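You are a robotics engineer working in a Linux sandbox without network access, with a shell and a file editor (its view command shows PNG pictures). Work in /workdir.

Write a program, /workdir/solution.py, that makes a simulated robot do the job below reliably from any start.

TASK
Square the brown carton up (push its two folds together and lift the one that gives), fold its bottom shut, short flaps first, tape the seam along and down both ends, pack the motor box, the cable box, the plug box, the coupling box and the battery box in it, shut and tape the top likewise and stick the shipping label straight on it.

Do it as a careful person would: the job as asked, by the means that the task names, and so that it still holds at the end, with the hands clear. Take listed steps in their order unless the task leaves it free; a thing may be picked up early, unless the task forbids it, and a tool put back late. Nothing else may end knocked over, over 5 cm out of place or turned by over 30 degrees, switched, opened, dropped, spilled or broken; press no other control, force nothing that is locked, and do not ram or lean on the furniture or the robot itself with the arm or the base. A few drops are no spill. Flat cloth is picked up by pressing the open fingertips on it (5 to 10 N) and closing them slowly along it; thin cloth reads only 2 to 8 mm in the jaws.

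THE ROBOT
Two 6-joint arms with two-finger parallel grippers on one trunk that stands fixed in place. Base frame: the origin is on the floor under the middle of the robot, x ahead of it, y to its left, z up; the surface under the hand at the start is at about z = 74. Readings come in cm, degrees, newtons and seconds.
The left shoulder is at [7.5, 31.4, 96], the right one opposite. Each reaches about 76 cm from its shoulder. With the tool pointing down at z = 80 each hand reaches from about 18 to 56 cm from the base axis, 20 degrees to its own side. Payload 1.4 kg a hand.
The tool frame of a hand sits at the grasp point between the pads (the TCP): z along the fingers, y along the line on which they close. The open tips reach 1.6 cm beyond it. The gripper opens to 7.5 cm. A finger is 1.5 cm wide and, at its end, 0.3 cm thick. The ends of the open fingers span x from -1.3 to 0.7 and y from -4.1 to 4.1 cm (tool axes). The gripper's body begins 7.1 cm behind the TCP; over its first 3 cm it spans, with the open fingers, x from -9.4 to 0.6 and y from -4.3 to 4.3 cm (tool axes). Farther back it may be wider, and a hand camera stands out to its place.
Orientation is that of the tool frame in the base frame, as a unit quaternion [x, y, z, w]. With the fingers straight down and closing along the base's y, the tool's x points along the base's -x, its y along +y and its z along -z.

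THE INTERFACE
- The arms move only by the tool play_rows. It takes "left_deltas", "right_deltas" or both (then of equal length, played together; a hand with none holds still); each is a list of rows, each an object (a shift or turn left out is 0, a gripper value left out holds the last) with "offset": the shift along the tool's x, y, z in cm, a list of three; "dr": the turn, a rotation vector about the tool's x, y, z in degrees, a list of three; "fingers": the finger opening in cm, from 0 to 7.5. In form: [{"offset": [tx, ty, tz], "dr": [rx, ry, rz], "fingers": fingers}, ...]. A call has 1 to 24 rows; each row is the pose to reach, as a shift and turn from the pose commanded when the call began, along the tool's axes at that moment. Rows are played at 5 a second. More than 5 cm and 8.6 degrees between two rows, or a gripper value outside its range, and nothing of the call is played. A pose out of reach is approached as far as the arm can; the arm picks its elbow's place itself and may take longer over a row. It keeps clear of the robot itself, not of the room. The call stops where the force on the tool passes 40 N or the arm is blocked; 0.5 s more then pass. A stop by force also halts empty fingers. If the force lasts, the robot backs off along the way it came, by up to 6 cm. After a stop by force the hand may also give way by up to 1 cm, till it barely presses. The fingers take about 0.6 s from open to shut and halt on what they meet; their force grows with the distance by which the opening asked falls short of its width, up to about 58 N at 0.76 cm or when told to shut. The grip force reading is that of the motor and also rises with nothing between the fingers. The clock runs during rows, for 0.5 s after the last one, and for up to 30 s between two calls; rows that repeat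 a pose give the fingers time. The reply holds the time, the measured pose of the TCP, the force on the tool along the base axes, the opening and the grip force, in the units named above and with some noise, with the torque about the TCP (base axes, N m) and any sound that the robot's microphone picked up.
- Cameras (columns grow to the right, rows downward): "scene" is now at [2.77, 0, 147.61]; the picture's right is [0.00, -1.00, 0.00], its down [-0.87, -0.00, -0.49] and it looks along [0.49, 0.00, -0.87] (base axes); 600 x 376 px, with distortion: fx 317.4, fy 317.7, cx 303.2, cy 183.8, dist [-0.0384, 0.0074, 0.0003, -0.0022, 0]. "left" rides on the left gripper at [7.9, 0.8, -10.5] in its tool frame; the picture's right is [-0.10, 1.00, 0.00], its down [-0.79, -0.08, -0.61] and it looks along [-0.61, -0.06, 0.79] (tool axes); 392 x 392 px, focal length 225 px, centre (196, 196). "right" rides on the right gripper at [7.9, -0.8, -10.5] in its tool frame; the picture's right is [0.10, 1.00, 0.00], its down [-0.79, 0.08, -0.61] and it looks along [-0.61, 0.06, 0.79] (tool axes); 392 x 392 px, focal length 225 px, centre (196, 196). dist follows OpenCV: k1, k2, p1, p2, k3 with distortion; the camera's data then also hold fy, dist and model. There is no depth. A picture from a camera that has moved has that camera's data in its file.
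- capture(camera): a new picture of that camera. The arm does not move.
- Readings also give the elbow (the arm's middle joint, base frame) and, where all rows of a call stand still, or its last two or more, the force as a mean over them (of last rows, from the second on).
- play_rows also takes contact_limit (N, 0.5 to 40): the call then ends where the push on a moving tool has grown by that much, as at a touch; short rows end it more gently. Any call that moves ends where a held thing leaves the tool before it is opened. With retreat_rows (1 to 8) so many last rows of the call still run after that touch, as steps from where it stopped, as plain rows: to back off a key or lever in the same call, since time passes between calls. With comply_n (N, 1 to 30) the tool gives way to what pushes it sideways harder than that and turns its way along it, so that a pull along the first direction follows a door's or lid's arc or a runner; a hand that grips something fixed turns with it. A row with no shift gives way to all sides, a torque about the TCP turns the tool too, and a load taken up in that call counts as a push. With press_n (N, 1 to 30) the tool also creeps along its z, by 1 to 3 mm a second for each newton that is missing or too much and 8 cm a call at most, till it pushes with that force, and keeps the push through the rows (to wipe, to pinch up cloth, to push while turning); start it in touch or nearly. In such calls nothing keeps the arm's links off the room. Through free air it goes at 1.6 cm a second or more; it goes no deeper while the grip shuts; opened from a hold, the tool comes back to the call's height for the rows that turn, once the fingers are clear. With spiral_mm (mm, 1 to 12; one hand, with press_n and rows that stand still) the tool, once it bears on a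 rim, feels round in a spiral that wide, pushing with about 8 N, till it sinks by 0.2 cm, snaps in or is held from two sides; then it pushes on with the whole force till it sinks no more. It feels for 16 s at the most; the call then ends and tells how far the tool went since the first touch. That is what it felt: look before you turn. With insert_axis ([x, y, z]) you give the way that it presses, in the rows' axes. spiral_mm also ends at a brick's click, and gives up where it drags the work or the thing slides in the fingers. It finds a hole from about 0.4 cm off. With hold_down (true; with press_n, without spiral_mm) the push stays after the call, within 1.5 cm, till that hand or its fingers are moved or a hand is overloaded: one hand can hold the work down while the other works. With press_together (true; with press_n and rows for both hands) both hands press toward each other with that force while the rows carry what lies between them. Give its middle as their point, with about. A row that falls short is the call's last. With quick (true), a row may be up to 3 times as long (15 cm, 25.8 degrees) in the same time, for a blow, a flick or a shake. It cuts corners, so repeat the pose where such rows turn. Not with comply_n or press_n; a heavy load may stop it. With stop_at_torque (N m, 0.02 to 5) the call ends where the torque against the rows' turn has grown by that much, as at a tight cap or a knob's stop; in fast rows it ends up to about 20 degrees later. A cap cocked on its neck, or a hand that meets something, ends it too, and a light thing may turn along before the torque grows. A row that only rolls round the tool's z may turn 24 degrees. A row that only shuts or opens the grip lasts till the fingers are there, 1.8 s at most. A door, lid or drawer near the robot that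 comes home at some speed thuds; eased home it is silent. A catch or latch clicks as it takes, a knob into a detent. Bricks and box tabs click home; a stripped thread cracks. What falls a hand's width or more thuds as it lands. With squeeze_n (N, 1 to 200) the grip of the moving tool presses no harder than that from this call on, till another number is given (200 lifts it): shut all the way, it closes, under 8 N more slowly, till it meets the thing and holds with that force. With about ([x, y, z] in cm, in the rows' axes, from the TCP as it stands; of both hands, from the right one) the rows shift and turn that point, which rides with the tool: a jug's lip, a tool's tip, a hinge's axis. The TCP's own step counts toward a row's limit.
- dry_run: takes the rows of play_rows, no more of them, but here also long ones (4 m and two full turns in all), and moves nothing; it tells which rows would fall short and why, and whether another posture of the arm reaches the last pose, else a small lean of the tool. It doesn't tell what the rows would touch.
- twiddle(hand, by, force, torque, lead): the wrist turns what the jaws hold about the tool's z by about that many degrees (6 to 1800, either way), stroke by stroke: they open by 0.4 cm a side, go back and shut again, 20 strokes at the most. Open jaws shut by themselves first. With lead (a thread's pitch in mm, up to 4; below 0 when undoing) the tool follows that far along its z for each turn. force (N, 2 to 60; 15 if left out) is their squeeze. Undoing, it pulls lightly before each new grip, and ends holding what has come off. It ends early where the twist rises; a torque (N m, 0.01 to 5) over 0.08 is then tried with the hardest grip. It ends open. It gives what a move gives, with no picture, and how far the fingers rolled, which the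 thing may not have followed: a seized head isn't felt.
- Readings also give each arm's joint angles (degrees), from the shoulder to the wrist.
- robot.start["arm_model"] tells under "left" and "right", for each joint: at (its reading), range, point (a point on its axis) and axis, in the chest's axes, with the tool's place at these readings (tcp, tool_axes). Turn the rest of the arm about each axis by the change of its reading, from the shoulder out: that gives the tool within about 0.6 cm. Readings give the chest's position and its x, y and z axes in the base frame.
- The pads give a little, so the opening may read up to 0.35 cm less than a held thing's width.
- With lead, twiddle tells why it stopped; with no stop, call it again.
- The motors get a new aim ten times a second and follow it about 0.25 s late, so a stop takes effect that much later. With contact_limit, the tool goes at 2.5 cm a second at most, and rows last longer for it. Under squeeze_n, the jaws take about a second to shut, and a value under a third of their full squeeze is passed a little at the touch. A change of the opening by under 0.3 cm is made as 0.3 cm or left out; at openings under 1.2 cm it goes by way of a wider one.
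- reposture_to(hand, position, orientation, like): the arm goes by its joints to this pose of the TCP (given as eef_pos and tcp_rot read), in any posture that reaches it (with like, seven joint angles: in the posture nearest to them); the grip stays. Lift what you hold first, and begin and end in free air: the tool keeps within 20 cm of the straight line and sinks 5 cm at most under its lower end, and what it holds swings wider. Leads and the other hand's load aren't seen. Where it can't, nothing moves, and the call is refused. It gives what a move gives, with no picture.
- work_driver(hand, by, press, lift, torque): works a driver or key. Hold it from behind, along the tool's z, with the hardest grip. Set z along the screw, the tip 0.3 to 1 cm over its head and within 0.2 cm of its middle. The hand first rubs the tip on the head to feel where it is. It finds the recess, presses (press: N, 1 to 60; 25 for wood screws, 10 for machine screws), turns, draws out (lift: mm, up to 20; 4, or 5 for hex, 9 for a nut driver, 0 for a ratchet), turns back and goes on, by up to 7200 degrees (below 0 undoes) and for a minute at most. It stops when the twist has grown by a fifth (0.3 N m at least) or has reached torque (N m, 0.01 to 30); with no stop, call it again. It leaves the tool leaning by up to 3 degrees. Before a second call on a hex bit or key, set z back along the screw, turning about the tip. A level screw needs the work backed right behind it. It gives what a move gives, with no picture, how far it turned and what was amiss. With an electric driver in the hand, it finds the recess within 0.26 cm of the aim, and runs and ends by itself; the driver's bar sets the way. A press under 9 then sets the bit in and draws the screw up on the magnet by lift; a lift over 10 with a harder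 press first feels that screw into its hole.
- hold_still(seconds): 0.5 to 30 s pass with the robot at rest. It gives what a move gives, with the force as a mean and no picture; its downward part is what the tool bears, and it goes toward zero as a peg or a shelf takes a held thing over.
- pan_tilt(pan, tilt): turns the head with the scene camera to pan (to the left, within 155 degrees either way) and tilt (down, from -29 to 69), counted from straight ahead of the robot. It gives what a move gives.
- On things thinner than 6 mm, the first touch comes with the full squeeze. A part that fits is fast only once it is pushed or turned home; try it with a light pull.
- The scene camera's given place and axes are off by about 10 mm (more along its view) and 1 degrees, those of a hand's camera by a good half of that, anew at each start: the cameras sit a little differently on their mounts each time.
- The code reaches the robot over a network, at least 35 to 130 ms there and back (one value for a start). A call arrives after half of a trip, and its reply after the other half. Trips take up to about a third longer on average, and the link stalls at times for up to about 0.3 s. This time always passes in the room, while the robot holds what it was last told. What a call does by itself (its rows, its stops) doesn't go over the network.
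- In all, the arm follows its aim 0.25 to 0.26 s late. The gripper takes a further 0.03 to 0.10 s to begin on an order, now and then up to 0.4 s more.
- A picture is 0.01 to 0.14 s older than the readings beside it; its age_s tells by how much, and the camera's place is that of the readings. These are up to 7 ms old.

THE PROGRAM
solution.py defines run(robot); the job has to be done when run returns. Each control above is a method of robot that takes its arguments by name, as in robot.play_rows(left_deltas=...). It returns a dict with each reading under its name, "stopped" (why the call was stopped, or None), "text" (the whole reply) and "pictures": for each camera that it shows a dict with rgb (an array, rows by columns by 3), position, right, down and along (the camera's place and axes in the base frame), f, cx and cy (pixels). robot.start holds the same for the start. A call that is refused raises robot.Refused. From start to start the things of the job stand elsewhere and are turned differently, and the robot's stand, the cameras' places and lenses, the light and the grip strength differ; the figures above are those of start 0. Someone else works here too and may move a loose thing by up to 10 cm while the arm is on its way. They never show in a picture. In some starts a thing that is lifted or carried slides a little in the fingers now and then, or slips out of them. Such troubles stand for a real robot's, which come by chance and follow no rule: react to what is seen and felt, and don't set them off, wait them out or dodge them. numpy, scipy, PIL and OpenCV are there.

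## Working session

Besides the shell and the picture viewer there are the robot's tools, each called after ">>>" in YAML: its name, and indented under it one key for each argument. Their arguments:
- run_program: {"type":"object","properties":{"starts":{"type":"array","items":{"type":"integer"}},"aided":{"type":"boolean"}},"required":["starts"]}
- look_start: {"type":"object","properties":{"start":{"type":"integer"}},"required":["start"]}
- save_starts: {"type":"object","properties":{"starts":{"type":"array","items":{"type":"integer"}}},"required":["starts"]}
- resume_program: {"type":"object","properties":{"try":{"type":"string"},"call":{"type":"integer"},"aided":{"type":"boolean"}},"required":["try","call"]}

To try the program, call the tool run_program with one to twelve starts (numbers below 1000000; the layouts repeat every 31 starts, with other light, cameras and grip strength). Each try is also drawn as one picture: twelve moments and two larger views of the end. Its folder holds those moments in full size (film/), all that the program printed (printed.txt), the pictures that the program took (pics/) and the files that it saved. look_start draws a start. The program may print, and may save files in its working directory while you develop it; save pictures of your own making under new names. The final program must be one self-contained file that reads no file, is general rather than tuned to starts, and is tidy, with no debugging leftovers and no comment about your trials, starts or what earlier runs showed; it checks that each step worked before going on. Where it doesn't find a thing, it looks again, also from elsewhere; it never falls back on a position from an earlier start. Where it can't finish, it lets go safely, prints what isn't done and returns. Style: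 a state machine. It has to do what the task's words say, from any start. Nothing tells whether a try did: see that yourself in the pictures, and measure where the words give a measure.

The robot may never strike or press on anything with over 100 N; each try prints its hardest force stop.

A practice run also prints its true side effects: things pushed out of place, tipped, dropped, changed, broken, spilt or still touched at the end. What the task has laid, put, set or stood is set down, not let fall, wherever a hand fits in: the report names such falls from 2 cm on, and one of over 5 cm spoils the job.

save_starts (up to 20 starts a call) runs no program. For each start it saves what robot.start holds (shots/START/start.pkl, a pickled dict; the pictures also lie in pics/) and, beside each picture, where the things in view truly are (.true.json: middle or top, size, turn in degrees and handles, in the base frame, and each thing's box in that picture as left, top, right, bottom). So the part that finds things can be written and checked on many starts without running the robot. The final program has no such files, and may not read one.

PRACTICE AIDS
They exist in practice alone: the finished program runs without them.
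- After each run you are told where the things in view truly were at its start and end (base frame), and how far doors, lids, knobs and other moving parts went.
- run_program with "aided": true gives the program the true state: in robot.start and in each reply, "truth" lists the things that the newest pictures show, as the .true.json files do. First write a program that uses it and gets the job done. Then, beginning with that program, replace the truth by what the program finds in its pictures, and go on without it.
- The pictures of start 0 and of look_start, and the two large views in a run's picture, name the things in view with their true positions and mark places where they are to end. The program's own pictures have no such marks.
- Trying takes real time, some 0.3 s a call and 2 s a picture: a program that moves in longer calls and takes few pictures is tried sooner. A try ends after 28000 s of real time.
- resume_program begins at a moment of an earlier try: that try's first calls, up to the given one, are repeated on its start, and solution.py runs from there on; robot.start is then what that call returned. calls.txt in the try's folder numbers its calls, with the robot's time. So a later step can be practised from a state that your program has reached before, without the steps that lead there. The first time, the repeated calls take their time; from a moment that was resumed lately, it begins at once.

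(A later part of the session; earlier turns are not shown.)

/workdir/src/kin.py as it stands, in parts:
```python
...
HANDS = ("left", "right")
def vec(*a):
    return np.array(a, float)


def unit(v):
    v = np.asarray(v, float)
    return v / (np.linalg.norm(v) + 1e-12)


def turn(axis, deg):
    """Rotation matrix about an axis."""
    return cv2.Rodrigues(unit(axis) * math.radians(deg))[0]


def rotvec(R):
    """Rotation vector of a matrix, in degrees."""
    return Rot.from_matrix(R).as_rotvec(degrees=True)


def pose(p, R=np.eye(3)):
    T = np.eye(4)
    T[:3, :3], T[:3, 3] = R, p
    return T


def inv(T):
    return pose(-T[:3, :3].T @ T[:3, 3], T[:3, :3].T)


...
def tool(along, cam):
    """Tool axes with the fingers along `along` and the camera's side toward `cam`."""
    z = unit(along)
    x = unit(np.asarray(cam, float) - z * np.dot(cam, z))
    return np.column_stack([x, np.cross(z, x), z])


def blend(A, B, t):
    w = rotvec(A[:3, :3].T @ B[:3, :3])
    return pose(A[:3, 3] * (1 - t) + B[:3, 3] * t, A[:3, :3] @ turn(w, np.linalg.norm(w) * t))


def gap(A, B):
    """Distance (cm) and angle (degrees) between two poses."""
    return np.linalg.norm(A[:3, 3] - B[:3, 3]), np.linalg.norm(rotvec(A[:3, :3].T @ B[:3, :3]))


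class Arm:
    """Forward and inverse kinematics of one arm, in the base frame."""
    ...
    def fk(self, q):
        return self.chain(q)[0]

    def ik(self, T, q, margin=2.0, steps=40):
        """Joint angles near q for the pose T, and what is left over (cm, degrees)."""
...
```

View /workdir/runs/003_start0/film.png

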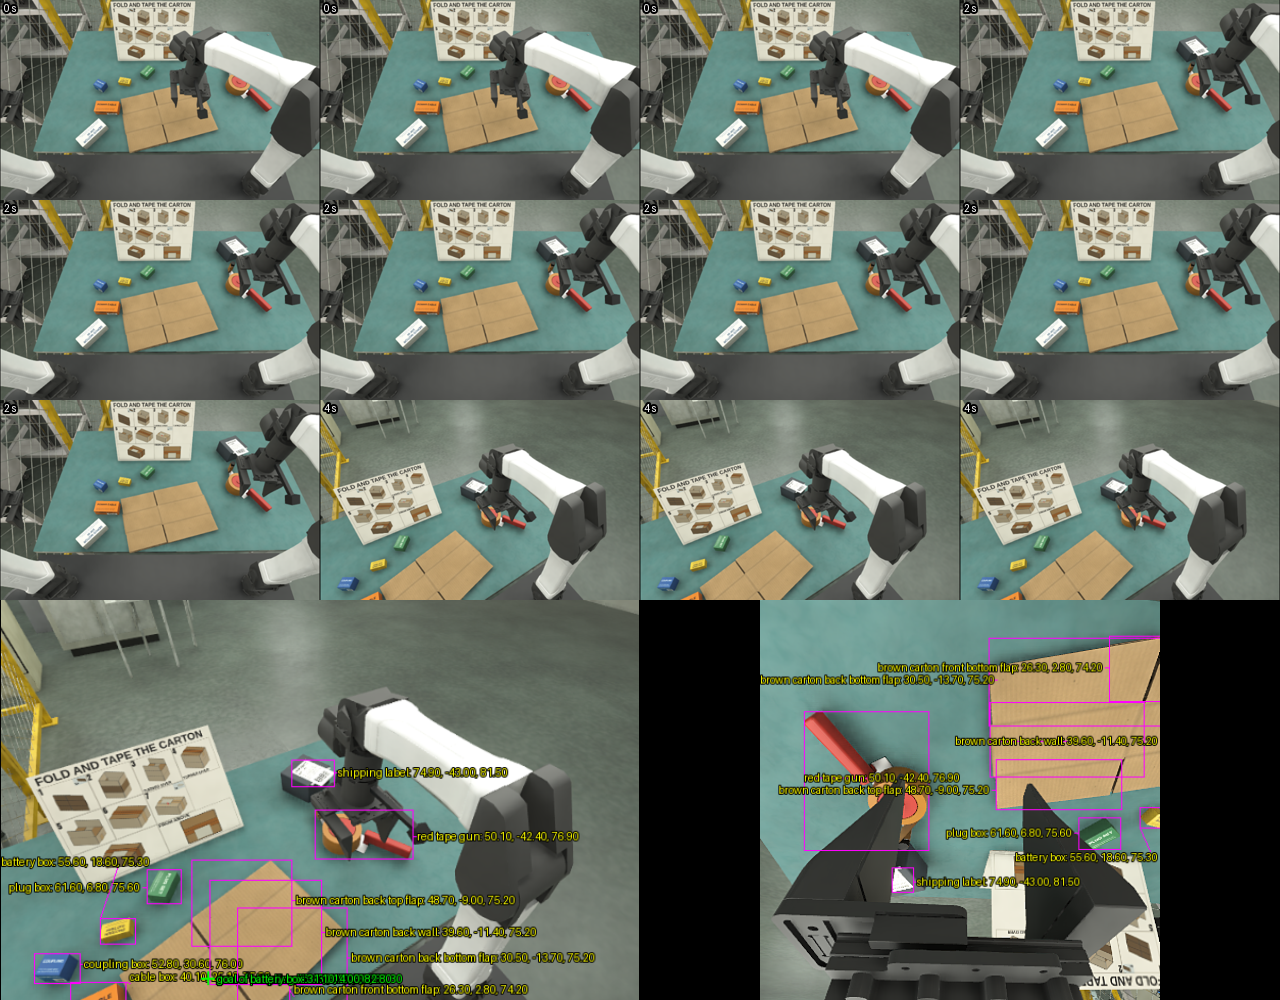

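```bash
cd /workdir; cat > src/rig.py <<'EOF'


class Camera:
    """One picture with its pinhole model."""

    def __init__(self, pic):
        self.rgb = np.ascontiguousarray(pic["rgb"])
        u, _, vt = np.linalg.svd(np.column_stack([pic["right"], pic["down"], pic["along"]]))
        self.T = pose(pic["position"], u @ vt)
        self.f = vec(pic["f"], pic.get("fy", pic["f"]))
        self.c = vec(pic["cx"], pic["cy"]) - 0.5
        self.dist = np.array(pic.get("dist", np.zeros(5)), float)

    def project(self, p):
        q = (np.asarray(p, float) - self.T[:3, 3]) @ self.T[:3, :3]
        depth = np.maximum(q[..., 2], 0.5)
        x, y = q[..., 0] / depth, q[..., 1] / depth
        k1, k2, p1, p2, k3 = self.dist
        r2 = np.minimum(x * x + y * y, 4.0)
        k = 1 + r2 * (k1 + r2 * (k2 + r2 * k3))
        return np.stack([x * k + 2 * p1 * x * y + p2 * (r2 + 2 * x * x),
                         y * k + p1 * (r2 + 2 * y * y) + 2 * p2 * x * y], -1) * self.f + self.c

    def ray(self, px):
        px = np.asarray(px, float)
        K = np.array([[self.f[0], 0, self.c[0]], [0, self.f[1], self.c[1]], [0, 0, 1]])
        xy = cv2.undistortPoints(px.reshape(-1, 1, 2), K, self.dist).reshape(px.shape)
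        return np.concatenate([xy, np.ones(px.shape[:-1] + (1,))], -1) @ self.T[:3, :3].T

    def on_level(self, px, z):
        d = self.ray(px)
        return self.T[:3, 3] + d * ((z - self.T[2, 3]) / d[..., 2:3])


class Rig:
    """The robot's arms, driven by poses in the base frame."""

    def __init__(self, robot):
        self.robot = robot
        start = robot.start
        chest = np.array(start["chest position"], float)
        self.arm = {h: Arm(start["arm_model"][h], chest) for h in HANDS}
        self.now, self.q, self.force, self.opening, self.torque = {}, {}, {}, {}, {}
        self.read(start)
        self.cmd = dict(self.now)

    def read(self, reply):
        self.reply = reply
        for h in HANDS:
            if h + "_eef_pos" in reply:
                self.now[h] = pose(reply[h + "_eef_pos"], Rot.from_quat(reply[h + "_tcp_rot"]).as_matrix())
                self.q[h] = np.array(reply[h + "_joint angles"], float)[Arm.USED]
                self.force[h] = np.array(reply.get(h + "_mean force", reply[h + "_force"]), float)
                self.torque[h] = np.array(reply[h + "_wrist_torque"], float)
                self.opening[h] = reply[h + "_opening"]
                self.time = reply["time_s"]
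        return reply

    def rows(self, paths, fingers=None, **options):
        """One call of play_rows through the given poses."""
        args = {}
        for h, path in paths.items():
            back = inv(self.cmd[h])
            rows = []
            for i, T in enumerate(path):
                D = back @ T
                row = {"offset": D[:3, 3].round(4).tolist(), "dr": rotvec(D[:3, :3]).round(4).tolist()}
                if fingers and h in fingers:
                    row["fingers"] = float(np.broadcast_to(fingers[h], len(path))[i])
                rows.append(row)
            args[h + "_deltas"] = rows
        reply = self.read(self.robot.play_rows(**args, **options))
        short = any("out of reach" in k for k in reply)
        if short or reply["stopped"]:
            print("   !", reply["stopped"], [reply[k] for k in reply if "out of reach" in k])
        for h, path in paths.items():
            self.cmd[h] = self.now[h] if short or reply["stopped"] else path[-1]
        return not (short or reply["stopped"])

    def follow(self, paths, step=3.0, deg=7.0, fingers=None, **options):
        """Go through way poses, both hands in time with each other; False if stopped on the way."""
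        last = {h: self.cmd[h] for h in paths}
        fine = {h: [] for h in paths}
        for i in range(len(next(iter(paths.values())))):
            gaps = [gap(last[h], paths[h][i]) for h in paths]
            n = max(1, math.ceil(max(max(d / step, a / deg) for d, a in gaps) - 1e-6))
            for h in paths:
                fine[h] += [blend(last[h], paths[h][i], (k + 1) / n) for k in range(n)]
                last[h] = paths[h][i]
        total = len(next(iter(fine.values())))
        for i in range(0, total, 20):
            if not self.rows({h: p[i:i + 20] for h, p in fine.items()}, fingers, **options):
                return False
        return True

    def joints(self, goals, **options):
        """Go by the joints to these angles."""
        begin = {h: self.arm[h].ik(self.cmd[h], self.q[h], margin=0.5)[0] for h in goals}
        n = 1
        while True:
            paths = {h: [self.arm[h].fk(begin[h] + (goals[h] - begin[h]) * k / n) for k in range(n + 1)] for h in goals}
            gaps = [gap(a, b) for p in paths.values() for a, b in zip(p, p[1:])]
            worst = max(max(d / 4.0, a / 7.5) for d, a in gaps)
            if worst <= 1:
                break
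            n = math.ceil(n * worst)
        return self.follow({h: p[1:] for h, p in paths.items()}, step=4.9, deg=8.5, **options)

    def grip(self, hand, width, **options):
        return self.rows({hand: [self.cmd[hand]] * 2}, {hand: width}, **options)

    def capture(self, name):
        reply = self.robot.capture(camera=name)
        self.truth = {t["name"]: t for t in reply.get("truth", [])}
        return Camera(reply["pictures"][name])
EOF
cat > src/dev.py <<'EOF'
import pickle, sys, time
np.set_printoptions(precision=2, suppress=True, linewidth=160)
CAM = {"left": (vec(7.9, 0.8, -10.5)), "right": vec(7.9, -0.8, -10.5)}

def look_pose(rig, hand, target, along, dist, cams=None, up=16):
    """tool pose such that camera sees target along `along` at dist, in the clear part of the picture."""
    best = None
    along = unit(along)
    ref = unit(np.cross(along, Z + 0.01 * X))
    for a in range(0, 360, 10):
        side = turn(along, a) @ ref
        R = tool(along, side) @ turn(Y, up)
        T = pose(np.asarray(target) - along * dist - R @ CAM[hand], R)
        for seed in ([0, 20, 90, 60, 90, 0], [0, 40, 60, -20, 90, 0]):
            q, (d, g) = rig.arm[hand].ik(T, seed, margin=4)
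            if d < 0.1 and g < 1 and T[2, 3] > 79:
                cost = abs(q[5]) + abs(q[4] - 90) - 2 * min(T[2, 3], 90)
                if best is None or cost < best[0]:
                    best = (cost, q, T)
    return best and best[1:]

def model_from(path):
    return pickle.load(open(path, 'rb'))
EOF
cat > exp/e2.py <<'EOF'
def run(robot):
    g = Rig(robot)
    UP = vec(0, -10, 110, 40, 90, 0)
    g.joints({'right': vec(-50, 0, 110, 60, 90, 0), 'left': vec(-50, 0, 110, 60, 90, 0)})
    g.capture('scene')
    T = g.truth
    print(T['red tape gun'], T['shipping label'])
    gun = vec(*T['red tape gun']['centre']); yaw = T['red tape gun']['yaw']
    ax = turn(Z, yaw) @ X
    nose = gun + 10 * ax
    lab = vec(*T['shipping label']['centre'])
    for name, tgt, along, dist in [('gun', gun, -Z, 28), ('nose', nose, -Z, 19), ('nose', nose, vec(0, -1, -1.0), 20), ('nose', nose, vec(0, 1, -1.0), 20),
                                   ('nose', nose, vec(0.3, -1, -0.3), 22), ('nose', nose, vec(0.3, 1, -0.3), 22),
                                   ('lab', lab, vec(0.5, 0, -1), 18), ('lab', lab, vec(1, 0, -0.3), 20), ('lab', lab, vec(1, -1, -0.2), 22),
                                   ('board', vec(78, 0, 90), vec(1, 0, -0.25), 28)]:
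        r = look_pose(g, 'right', tgt, along, dist)
        if not r:
            print('no', name, along); continue
        g.joints({'right': vec(r[0][0], -10, 120, 30, 90, 0)})
        ok = g.joints({'right': r[0]})
        print(name, along, r[0], ok, gap(g.cmd['right'], g.now['right']), g.force['right'])
        g.capture('right')
        g.joints({'right': vec(r[0][0], -10, 120, 30, 90, 0)})
EOF
cat src/kin.py src/rig.py src/dev.py exp/e2.py > solution.py
cat > montage.py <<'EOF'
import sys, glob, numpy as np, cv2
# usage: montage.py out cols scale files...
out, cols, scale = sys.argv[1], int(sys.argv[2]), float(sys.argv[3])
ims=[]
for f in sys.argv[4:]:
    im=cv2.imread(f); im=cv2.resize(im,None,fx=scale,fy=scale,interpolation=cv2.INTER_CUBIC if scale>1 else cv2.INTER_AREA)
    cv2.putText(im,f.split('/')[-1][:-4],(3,14),0,0.5,(0,255,255),1); ims.append(im)
H=max(i.shape[0] for i in ims); W=max(i.shape[1] for i in ims)
rows=(len(ims)+cols-1)//cols
M=np.zeros((rows*H,cols*W,3),np.uint8)
for k,im in enumerate(ims):
    M[k//cols*H:k//cols*H+im.shape[0],k%cols*W:k%cols*W+im.shape[1]]=im
cv2.imwrite(out,M)
EOF
```

```text
(no output)
```

>>> run_program:
  starts: [1]
  aided: true

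```text
start 1: the program ran to its end; ended at 76 s after 38 calls; force stops 0; side effects: none; picture: runs/004_start1/film.png
truly, at the start (base frame, cm): motor box middle [36.8, 47.3, 76.1], turned 42.0 degrees; brown carton inside top [28.0, 6.2, 82.8], turned -65.0 degrees; cable box middle [59.9, 19.9, 75.8], turned 18.0 degrees; plug box middle [49.3, 43.7, 75.6], turned 51.0 degrees; coupling box middle [38.1, 34.2, 76.0], turned -124.0 degrees; battery box middle [47.3, 25.8, 75.3], turned -122.0 degrees; shipping label middle [64.1, -33.0, 81.5], turned -90.0 degrees; brown carton back bottom flap middle [30.7, -11.3, 75.2], turned to 0.0 degrees (shut 90.0, open 0.0); brown carton front bottom flap middle [23.5, 4.1, 74.2], turned to 0.0 degrees (shut 90.0, open 0.0); brown carton left bottom flap middle [22.4, 7.5, 74.9], turned to 0.0 degrees (shut 90.0, open 0.0); brown carton back wall middle [39.2, -7.3, 75.2], turned to 178.0 degrees (shut 90.0, open 0.0); brown carton left wall middle [30.5, 11.3, 74.9], turned to 2.0 degrees (shut 90.0, open 0.0); brown carton back top flap middle [47.7, -3.3, 75.2], turned to 0.0 degrees (shut 90.0, open 0.0); brown carton front top flap middle [40.5, 12.1, 74.2], turned to 0.0 degrees (shut 90.0, open 0.0); brown carton left top flap middle [38.7, 15.1, 74.9], turned to 0.0 degrees (shut 90.0, open 0.0); red tape gun middle [41.1, -34.1, 76.9], turned -6.0 degrees
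truly, at the end (base frame, cm): motor box middle [36.8, 47.3, 76.1], turned 42.0 degrees; brown carton inside top [28.0, 6.2, 82.8], turned -65.0 degrees; cable box middle [59.9, 19.9, 75.8], turned 18.0 degrees; plug box middle [49.3, 43.7, 75.6], turned 51.0 degrees; coupling box middle [38.1, 34.2, 76.0], turned -124.0 degrees; battery box middle [47.3, 25.8, 75.3], turned -122.0 degrees; brown carton back bottom flap middle [30.7, -11.3, 75.2], turned to 0.0 degrees (shut 90.0, open 0.0); brown carton back wall middle [39.2, -7.3, 75.2], turned to 178.0 degrees (shut 90.0, open 0.0); brown carton back top flap middle [47.7, -3.3, 75.2], turned to 0.0 degrees (shut 90.0, open 0.0); brown carton front bottom flap middle [23.5, 4.1, 74.2], turned to 0.0 degrees (shut 90.0, open 0.0); brown carton left bottom flap middle [22.4, 7.5, 74.9], turned to 0.0 degrees (shut 90.0, open 0.0); brown carton left wall middle [30.5, 11.3, 74.9], turned to 2.0 degrees (shut 90.0, open 0.0); red tape gun middle [41.1, -34.1, 76.9], turned -6.0 degrees; brown carton front top flap middle [40.5, 12.1, 74.2], turned to 0.0 degrees (shut 90.0, open 0.0); brown carton left top flap middle [38.7, 15.1, 74.9], turned to 0.0 degrees (shut 90.0, open 0.0)
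truly, parts that move: brown carton back bottom flap turns from 90 (shut) to 0 (open) degrees: 0 at the start, 0 to 0 on the way, 0 at the end; brown carton front bottom flap turns from 90 (shut) to 0 (open) degrees: 0 at the start, 0 to 0 on the way, 0 at the end; brown carton left bottom flap turns from 90 (shut) to 0 (open) degrees: 0 at the start, 0 to 0 on the way, 0 at the end; brown carton back wall turns from 90 (shut) to 0 (open) degrees: 178 at the start, 178 to 178 on the way, 178 at the end; brown carton left wall turns from 90 (shut) to 0 (open) degrees: 2 at the start, 2 to 2 on the way, 2 at the end; brown carton back top flap turns from 90 (shut) to 0 (open) degrees: 0 at the start, 0 to 0 on the way, 0 at the end; brown carton front top flap turns from 90 (shut) to 0 (open) degrees: 0 at the start, 0 to 0 on the way, 0 at the end; brown carton left top flap turns from 90 (shut) to 0 (open) degrees: 0 at the start, 0 to 0 on the way, 0 at the end
{'name': 'red tape gun', 'centre': [41.1, -34.1, 76.9], 'size': [30.7, 12.5, 5.8], 'yaw': -6.0, 'tilt': 0, 'foot_top_z': [74.0, 79.8], 'handles': [[31.6, -34.7, 76.9]]} {'name': 'shipping label', 'centre': [64.1, -33.0, 81.5], 'size': [7.6, 11.4, 0.0], 'yaw': -90.0, 'tilt': 0, 'foot_top_z': [81.4, 81.6]}
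gun [-0. -0. -1.] [ 11.02  37.83  70.88  81.95 102.01 -47.85] True (np.float64(0.2715228897054671), np.float64(3.3586974147478244)) [-8.1 -2.7 -2.5]
nose [-0. -0. -1.] [  9.1   62.74  46.39  78.84 103.94 -59.91] True (np.float64(0.7144944471185141), np.float64(2.7481657406165874)) [-12.9  -2.8  -1.1]
nose [ 0. -1. -1.] [  1.78  55.59  51.46  77.34 119.11  83.29] True (np.float64(0.7217859468320696), np.float64(2.5388188087862638)) [-11.6  -1.7  -1.7]
nose [ 0.  1. -1.] [ -14.47   49.18   62.69   76.26   62.07 -105.77] True (np.float64(0.3864001358514947), np.float64(2.5289003469010685)) [-9.6  3.5 -1.3]
nose [ 0.3 -1.  -0.3] [ 19.46  59.72  59.19  76.08 147.89  84.39] True (np.float64(0.5343191702020119), np.float64(2.187529001502898)) [-8.6 -5.3  1.2]
no nose [ 0.3  1.  -0.3]
lab [ 0.5  0.  -1. ] [ 10.79  64.82  35.8   61.51 108.61 -58.63] True (np.float64(0.6723396381851248), np.float64(3.2304264271687546)) [-13.4  -3.2  -2.4]
lab [ 1.   0.  -0.3] [ -3.09  26.53 112.95 -16.73  87.4   -1.67] True (np.float64(2.018111213288135), np.float64(3.911918527093153)) [-6.6  0.7 -0.3]
lab [ 1.  -1.  -0.2] [ 23.85  73.87  42.83  40.52 163.02   2.9 ] True (np.float64(0.29330904236056266), np.float64(2.389222394637645)) [-10.7  -8.7   2.1]
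board [ 1.    0.   -0.25] [ 35.99  68.88  14.18  42.86 123.15  10.59] True (np.float64(0.20194499686731307), np.float64(1.875188464852695)) [-7.9 -5.8 -2.1]
```

```bash
cd /workdir; ls runs/004_start1/pics/*.png; python3 montage.py view/a.png 3 1.5 $(ls runs/004_start1/pics/*right.png | tail -n +2)
```

```text
runs/004_start1/pics/000_left.png
runs/004_start1/pics/000_right.png
runs/004_start1/pics/000_scene.png
runs/004_start1/pics/002_scene.png
runs/004_start1/pics/006_right.png
runs/004_start1/pics/011_right.png
runs/004_start1/pics/016_right.png
runs/004_start1/pics/021_right.png
runs/004_start1/pics/027_right.png
runs/004_start1/pics/032_right.png
runs/004_start1/pics/037_right.png
runs/004_start1/pics/042_right.png
runs/004_start1/pics/048_right.png
```

View /workdir/view/a.png

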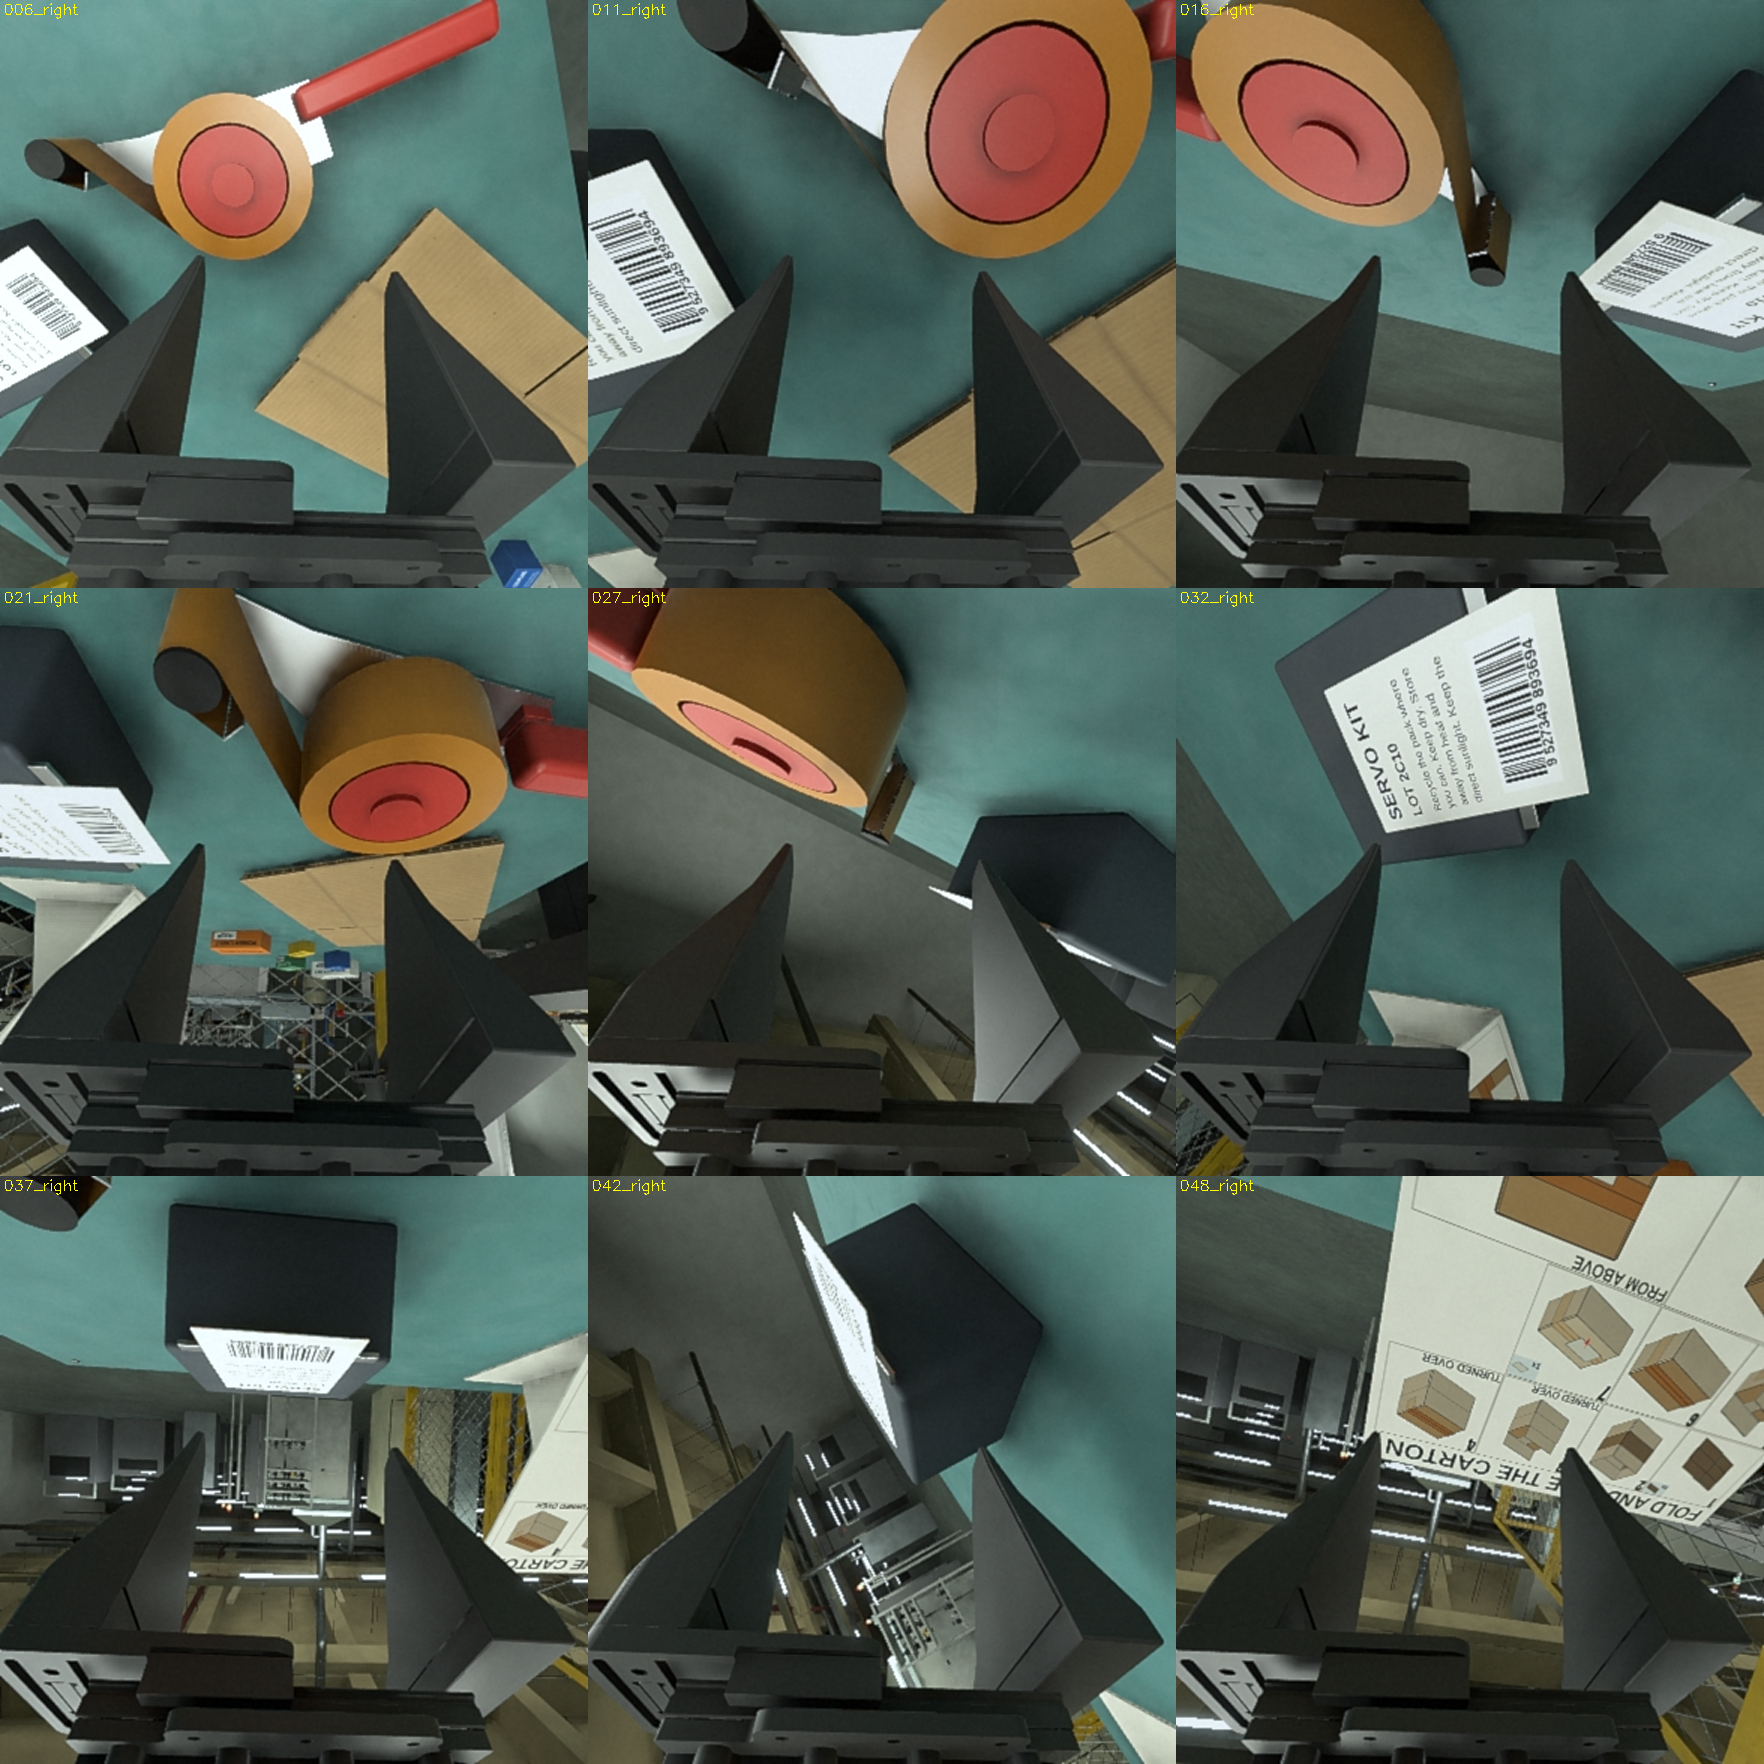

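```bash
cd /workdir; python3 -c "
import cv2, numpy as np
P='runs/004_start1/pics/'
def c(f,x,y,w,h,rot=False):
    im=cv2.imread(P+f)[y:y+h,x:x+w]
    im=(255*(im/255.)**0.7).astype(np.uint8)
    if rot: im=im[::-1,::-1]
    return cv2.resize(im,(560,560),interpolation=cv2.INTER_CUBIC)
a=[c('006_right.png',5,50,120,120),c('011_right.png',50,0,130,130),c('016_right.png',160,100,100,100)]
b=[c('021_right.png',90,0,130,130),c('027_right.png',160,95,90,90),c('048_right.png',130,0,220,220,True)]
cv2.imwrite('view/a.png',np.vstack([np.hstack(a),np.hstack(b)]))
im=cv2.imread(P+'002_scene.png'); cv2.imwrite('view/b.png',cv2.resize(im,None,fx=2.5,fy=2.5,interpolation=cv2.INTER_CUBIC))
"
```

```text
(no output)
```

View /workdir/view/a.png

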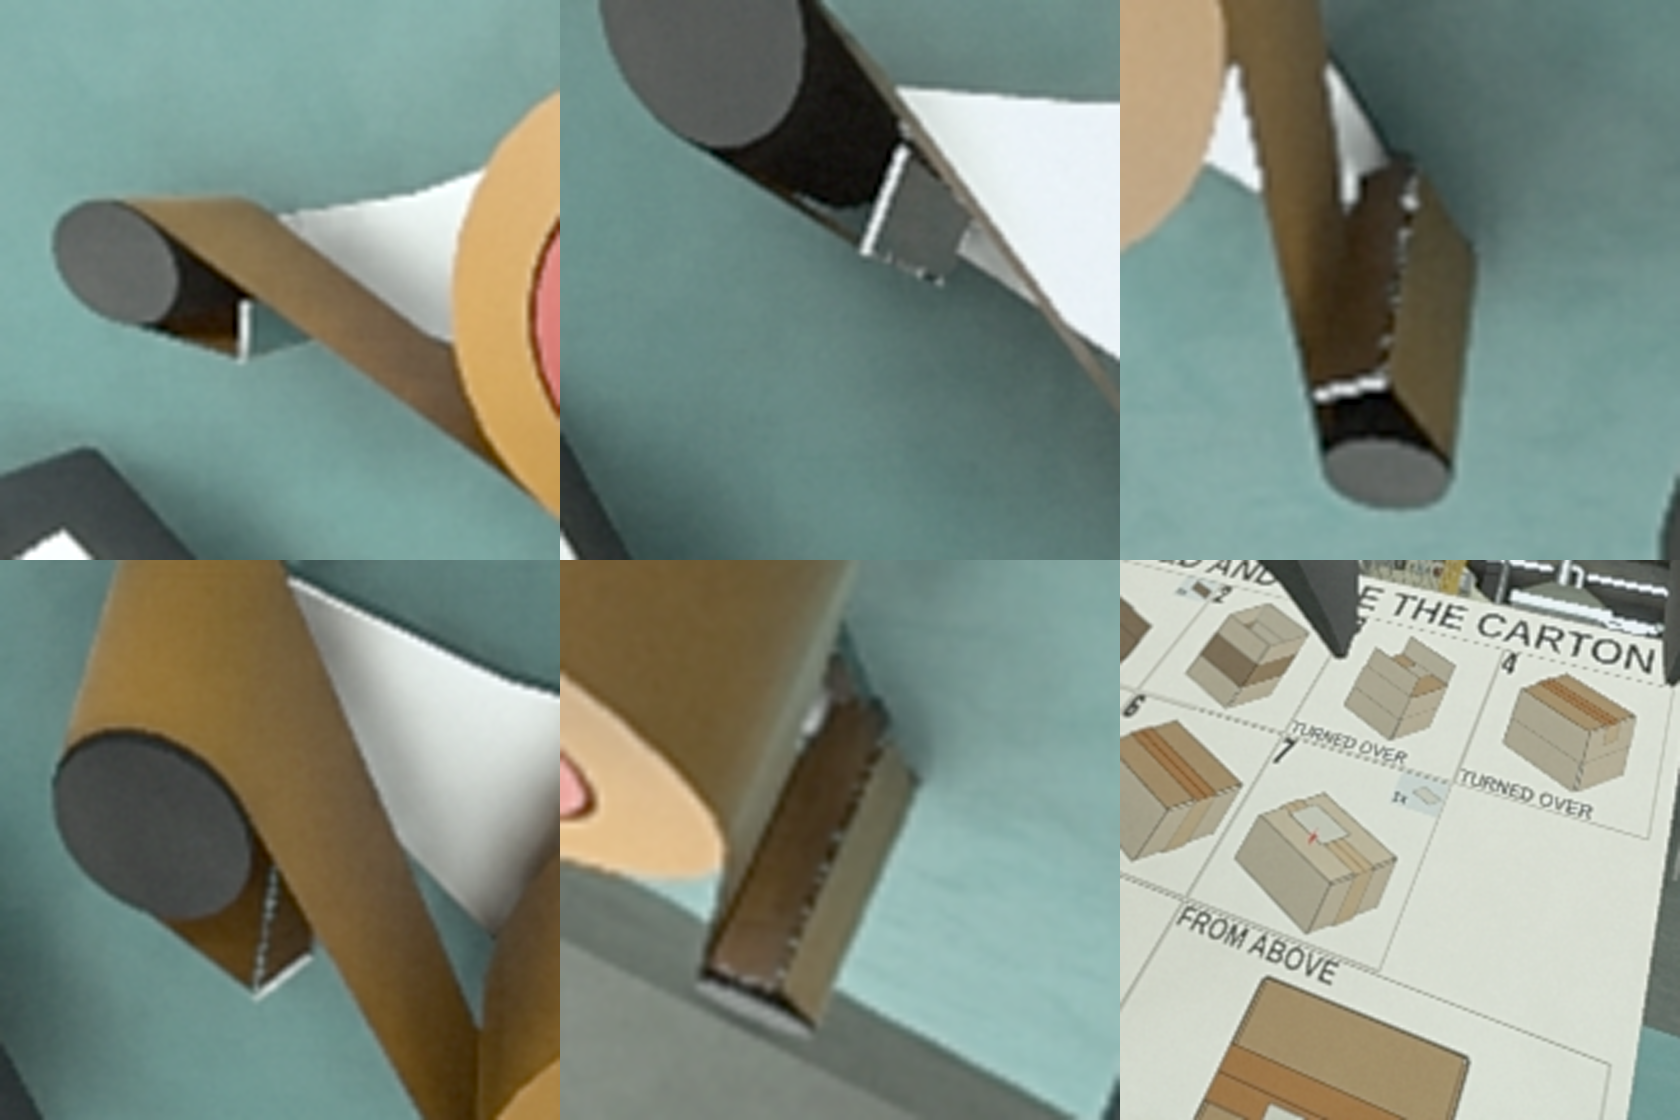

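View /workdir/view/b.png

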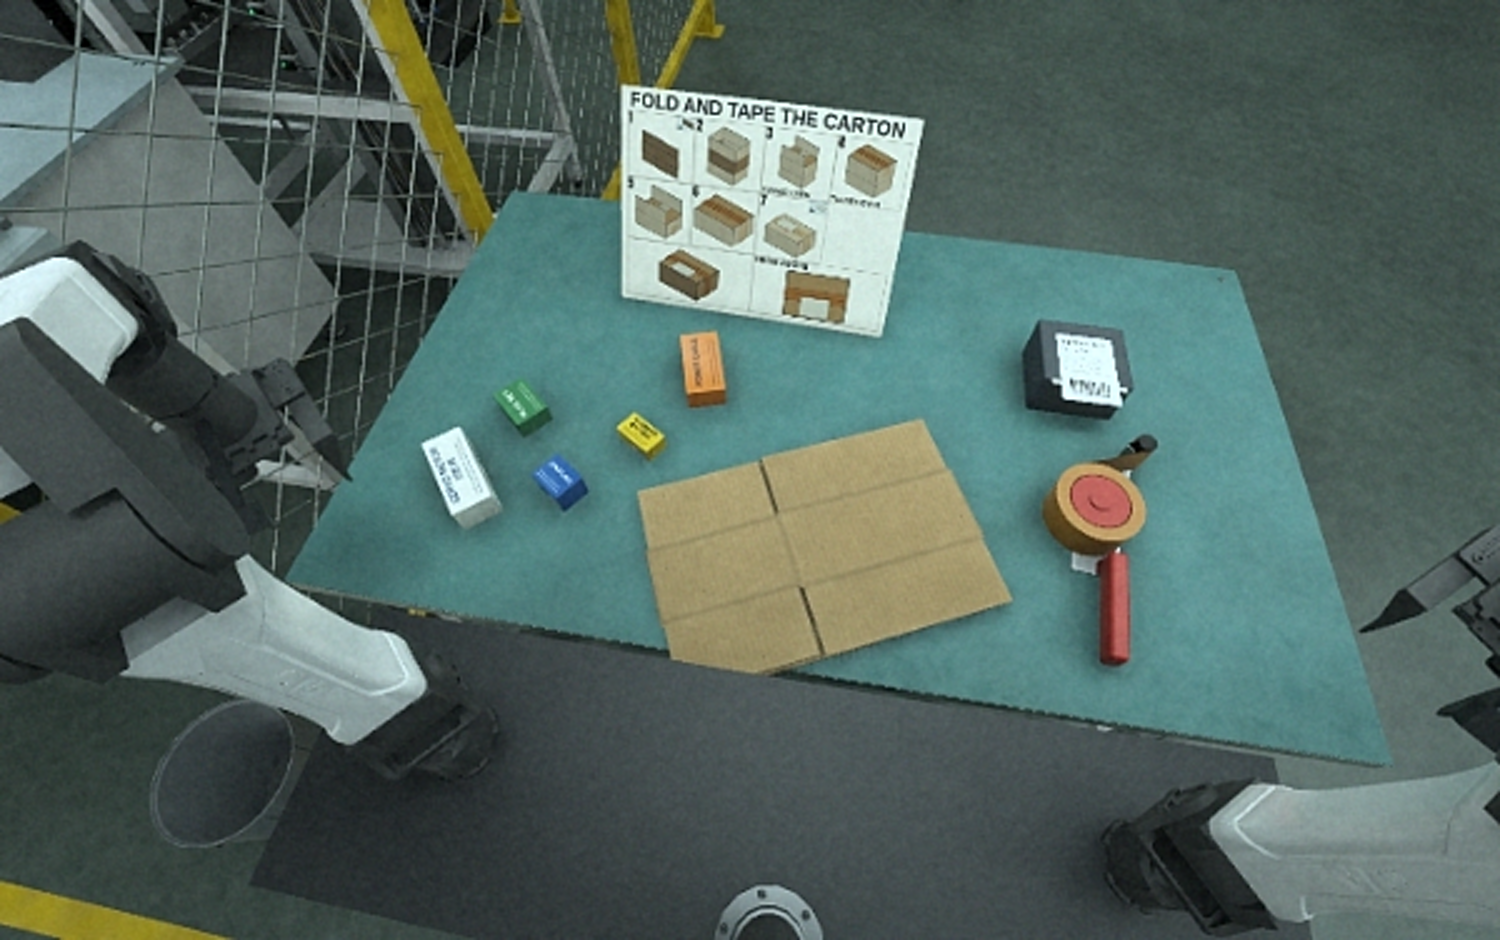

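```bash
cd /workdir; cat > exp/e3.py <<'EOF'
def solve(g, hand, T):
    best=None
    for seed in ([0, 20, 90, 60, 90, 0], [0, 40, 60, -20, 90, 0],[30,20,110,-30,90,0]):
        q,(d,a)=g.arm[hand].ik(T,seed,margin=3)
        if d<0.1 and a<1: return q
    print('unreachable', hand, T[:3,3], d, a, q)
    return q
def run(robot):
    t0=time.time()
    g = Rig(robot)
    g.joints({'right': vec(-10, 0, 100, 50, 90, 0), 'left': vec(-10, 0, 100, 50, 90, 0)})
    log=[]
    # left hand points along +x, right camera looks at it from the side
    for roll in (0, 90, -90):
        TL = pose(vec(52, 12, 105), tool(X, -Z) @ turn(Z, roll))
        g.joints({'left': solve(g,'left',TL)})
        r = look_pose(g,'right', vec(45,12,106), vec(0.0,1,-0.05), 29)
        print(r[0])
        g.joints({'right': r[0]})
        for w in (7.5, 0):
            g.grip('left', w)
            log.append((roll,w,dict(g.now),g.capture('right').__dict__))
        log.append((roll,w,dict(g.now),g.capture('scene').__dict__))
        print(g.reply['text'])
    pickle.dump(log,open('log.pkl','wb'))
    print('real', time.time()-t0, g.time)
EOF
cat src/kin.py src/rig.py src/dev.py exp/e3.py > solution.py
```

```text
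(no output)
```

>>> run_program:
  starts: [1]

```text
start 1: the program ran to its end; ended at 31 s after 23 calls; force stops 0; side effects: none; picture: runs/005_start1/film.png
truly, at the start (base frame, cm): motor box middle [36.8, 47.3, 76.1], turned 42.0 degrees; brown carton inside top [28.0, 6.2, 82.8], turned -65.0 degrees; cable box middle [59.9, 19.9, 75.8], turned 18.0 degrees; plug box middle [49.3, 43.7, 75.6], turned 51.0 degrees; coupling box middle [38.1, 34.2, 76.0], turned -124.0 degrees; battery box middle [47.3, 25.8, 75.3], turned -122.0 degrees; shipping label middle [64.1, -33.0, 81.5], turned -90.0 degrees; brown carton back bottom flap middle [30.7, -11.3, 75.2], turned to 0.0 degrees (shut 90.0, open 0.0); brown carton front bottom flap middle [23.5, 4.1, 74.2], turned to 0.0 degrees (shut 90.0, open 0.0); brown carton left bottom flap middle [22.4, 7.5, 74.9], turned to 0.0 degrees (shut 90.0, open 0.0); brown carton back wall middle [39.2, -7.3, 75.2], turned to 178.0 degrees (shut 90.0, open 0.0); brown carton left wall middle [30.5, 11.3, 74.9], turned to 2.0 degrees (shut 90.0, open 0.0); brown carton back top flap middle [47.7, -3.3, 75.2], turned to 0.0 degrees (shut 90.0, open 0.0); brown carton front top flap middle [40.5, 12.1, 74.2], turned to 0.0 degrees (shut 90.0, open 0.0); brown carton left top flap middle [38.7, 15.1, 74.9], turned to 0.0 degrees (shut 90.0, open 0.0); red tape gun middle [41.1, -34.1, 76.9], turned -6.0 degrees
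truly, at the end (base frame, cm): motor box middle [36.8, 47.3, 76.1], turned 42.0 degrees; brown carton inside top [28.0, 6.2, 82.8], turned -65.0 degrees; cable box middle [59.9, 19.9, 75.8], turned 18.0 degrees; plug box middle [49.3, 43.7, 75.6], turned 51.0 degrees; coupling box middle [38.1, 34.2, 76.0], turned -124.0 degrees; battery box middle [47.3, 25.8, 75.3], turned -122.0 degrees; shipping label middle [64.1, -33.0, 81.5], turned -90.0 degrees; brown carton front top flap middle [40.5, 12.1, 74.2], turned to 0.0 degrees (shut 90.0, open 0.0); brown carton left top flap middle [38.7, 15.1, 74.9], turned to 0.0 degrees (shut 90.0, open 0.0); brown carton back top flap middle [47.7, -3.3, 75.2], turned to 0.0 degrees (shut 90.0, open 0.0); carton leaflet middle [82.3, 15.0, 87.3], turned -93.0 degrees; brown carton left wall middle [30.5, 11.3, 74.9], turned to 2.0 degrees (shut 90.0, open 0.0); brown carton back wall middle [39.2, -7.3, 75.2], turned to 178.0 degrees (shut 90.0, open 0.0); brown carton back bottom flap middle [30.7, -11.3, 75.2], turned to 0.0 degrees (shut 90.0, open 0.0); brown carton left bottom flap middle [22.4, 7.5, 74.9], turned to 0.0 degrees (shut 90.0, open 0.0); brown carton front bottom flap middle [23.5, 4.1, 74.2], turned to 0.0 degrees (shut 90.0, open 0.0)
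truly, parts that move: brown carton back bottom flap turns from 90 (shut) to 0 (open) degrees: 0 at the start, 0 to 0 on the way, 0 at the end; brown carton front bottom flap turns from 90 (shut) to 0 (open) degrees: 0 at the start, 0 to 0 on the way, 0 at the end; brown carton left bottom flap turns from 90 (shut) to 0 (open) degrees: 0 at the start, 0 to 0 on the way, 0 at the end; brown carton back wall turns from 90 (shut) to 0 (open) degrees: 178 at the start, 178 to 178 on the way, 178 at the end; brown carton left wall turns from 90 (shut) to 0 (open) degrees: 2 at the start, 2 to 2 on the way, 2 at the end; brown carton back top flap turns from 90 (shut) to 0 (open) degrees: 0 at the start, 0 to 0 on the way, 0 at the end; brown carton front top flap turns from 90 (shut) to 0 (open) degrees: 0 at the start, 0 to 0 on the way, 0 at the end; brown carton left top flap turns from 90 (shut) to 0 (open) degrees: 0 at the start, 0 to 0 on the way, 0 at the end
ening: 0.0
left_grip_force: 38.9
left_joint angles: [31.6, 6.2, 0.0, 126.1, -43.3, 121.0, -0.1]
left_elbow: [10.1, 27.5, 122.2]
right_eef_pos: [45.95, -4.89, 111.67]
right_tcp_rot: [-0.485, 0.654, 0.492, 0.308]
right_force: [-11.6, 1.5, -5.7]
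right_mean force: [-11.24, 0.62, -5.94]
right_wrist_torque: [-0.16, -0.01, -0.06]
right_opening: 7.51
right_grip_force: 0.1
right_joint angles: [14.3, 36.9, 0.0, 42.4, 74.5, 21.2, -40.8]
right_elbow: [23.3, -25.6, 117.1]
left joints allow a turn about the tool's z of: [110.0, -110.0]
chest position: [-0.01, -0.02, 96.0]
chest axes: [[1.0, 0.0, 0.0], [0.0, 1.0, 0.0], [0.0, 0.0, 1.0]]
head pan, tilt: [9.0, 58.1]
[ 14.61  38.02  41.49  75.03  19.79 -41.52]
time_s: 19.4
left_eef_pos: [51.92, 12.39, 105.07]
left_tcp_rot: [0.501, 0.503, 0.495, 0.502]
left_force: [0.0, 0.3, -0.4]
left_mean force: [-0.08, 0.29, 0.03]
left_wrist_torque: [0.02, 0.01, -0.01]
left_opening: 0.0
left_grip_force: 35.8
left_joint angles: [36.8, 16.8, 0.0, 126.2, -52.6, 126.6, -89.2]
left_elbow: [13.7, 24.2, 121.3]
right_eef_pos: [45.95, -4.84, 111.67]
right_tcp_rot: [-0.486, 0.653, 0.493, 0.308]
right_force: [-9.0, -0.3, -3.9]
right_mean force: [-9.78, 0.58, -5.21]
right_wrist_torque: [-0.08, 0.0, -0.07]
right_opening: 7.51
right_grip_force: 0.0
right_joint angles: [14.4, 36.9, 0.0, 42.2, 74.5, 21.2, -40.8]
right_elbow: [23.3, -25.6, 117.1]
left joints allow a turn about the tool's z of: [20.0, -200.0]
chest position: [-0.01, -0.02, 96.0]
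chest axes: [[1.0, 0.0, 0.0], [0.0, 1.0, 0.0], [0.0, 0.0, 1.0]]
head pan, tilt: [9.0, 58.1]
[ 14.61  38.02  41.49  75.03  19.79 -41.52]
time_s: 30.4
left_eef_pos: [52.4, 11.73, 104.35]
left_tcp_rot: [-0.5, 0.507, -0.491, 0.502]
left_force: [5.4, -2.4, -2.8]
left_mean force: [4.95, -2.39, -2.12]
left_wrist_torque: [0.07, 0.01, 0.01]
left_opening: 0.0
left_grip_force: 39.9
left_joint angles: [25.1, 10.9, 0.0, 135.8, -55.8, 115.3, 89.4]
left_elbow: [12.31, 27.01, 121.92]
right_eef_pos: [45.94, -4.79, 111.72]
right_tcp_rot: [-0.486, 0.652, 0.493, 0.309]
right_force: [-6.5, -0.2, -3.2]
right_mean force: [-6.47, 0.3, -3.05]
right_wrist_torque: [-0.07, -0.05, -0.07]
right_opening: 7.51
right_grip_force: 0.0
right_joint angles: [14.4, 37.0, 0.0, 42.1, 74.6, 21.1, -40.8]
right_elbow: [23.29, -25.51, 117.11]
left joints allow a turn about the tool's z of: [200.0, -20.0]
chest position: [-0.01, -0.02, 96.0]
chest axes: [[1.0, 0.0, 0.0], [0.0, 1.0, 0.0], [0.0, 0.0, 1.0]]
head pan, tilt: [9.0, 58.1]
real 27.199216604232788 30.4
```

```bash
cd /workdir; python3 -c "
import cv2, numpy as np, glob
fs=sorted(glob.glob('runs/005_start1/pics/*right.png'))[1:]
ims=[]
for f in fs:
    im=cv2.imread(f)[0:260]
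    im=(255*(im/255.)**0.6).astype(np.uint8)
    ims.append(cv2.resize(im,None,fx=1.5,fy=1.5,interpolation=cv2.INTER_CUBIC))
cv2.imwrite('view/a.png',np.vstack([np.hstack(ims[0::2]),np.hstack(ims[1::2])]))
"
```

```text
(no output)
```

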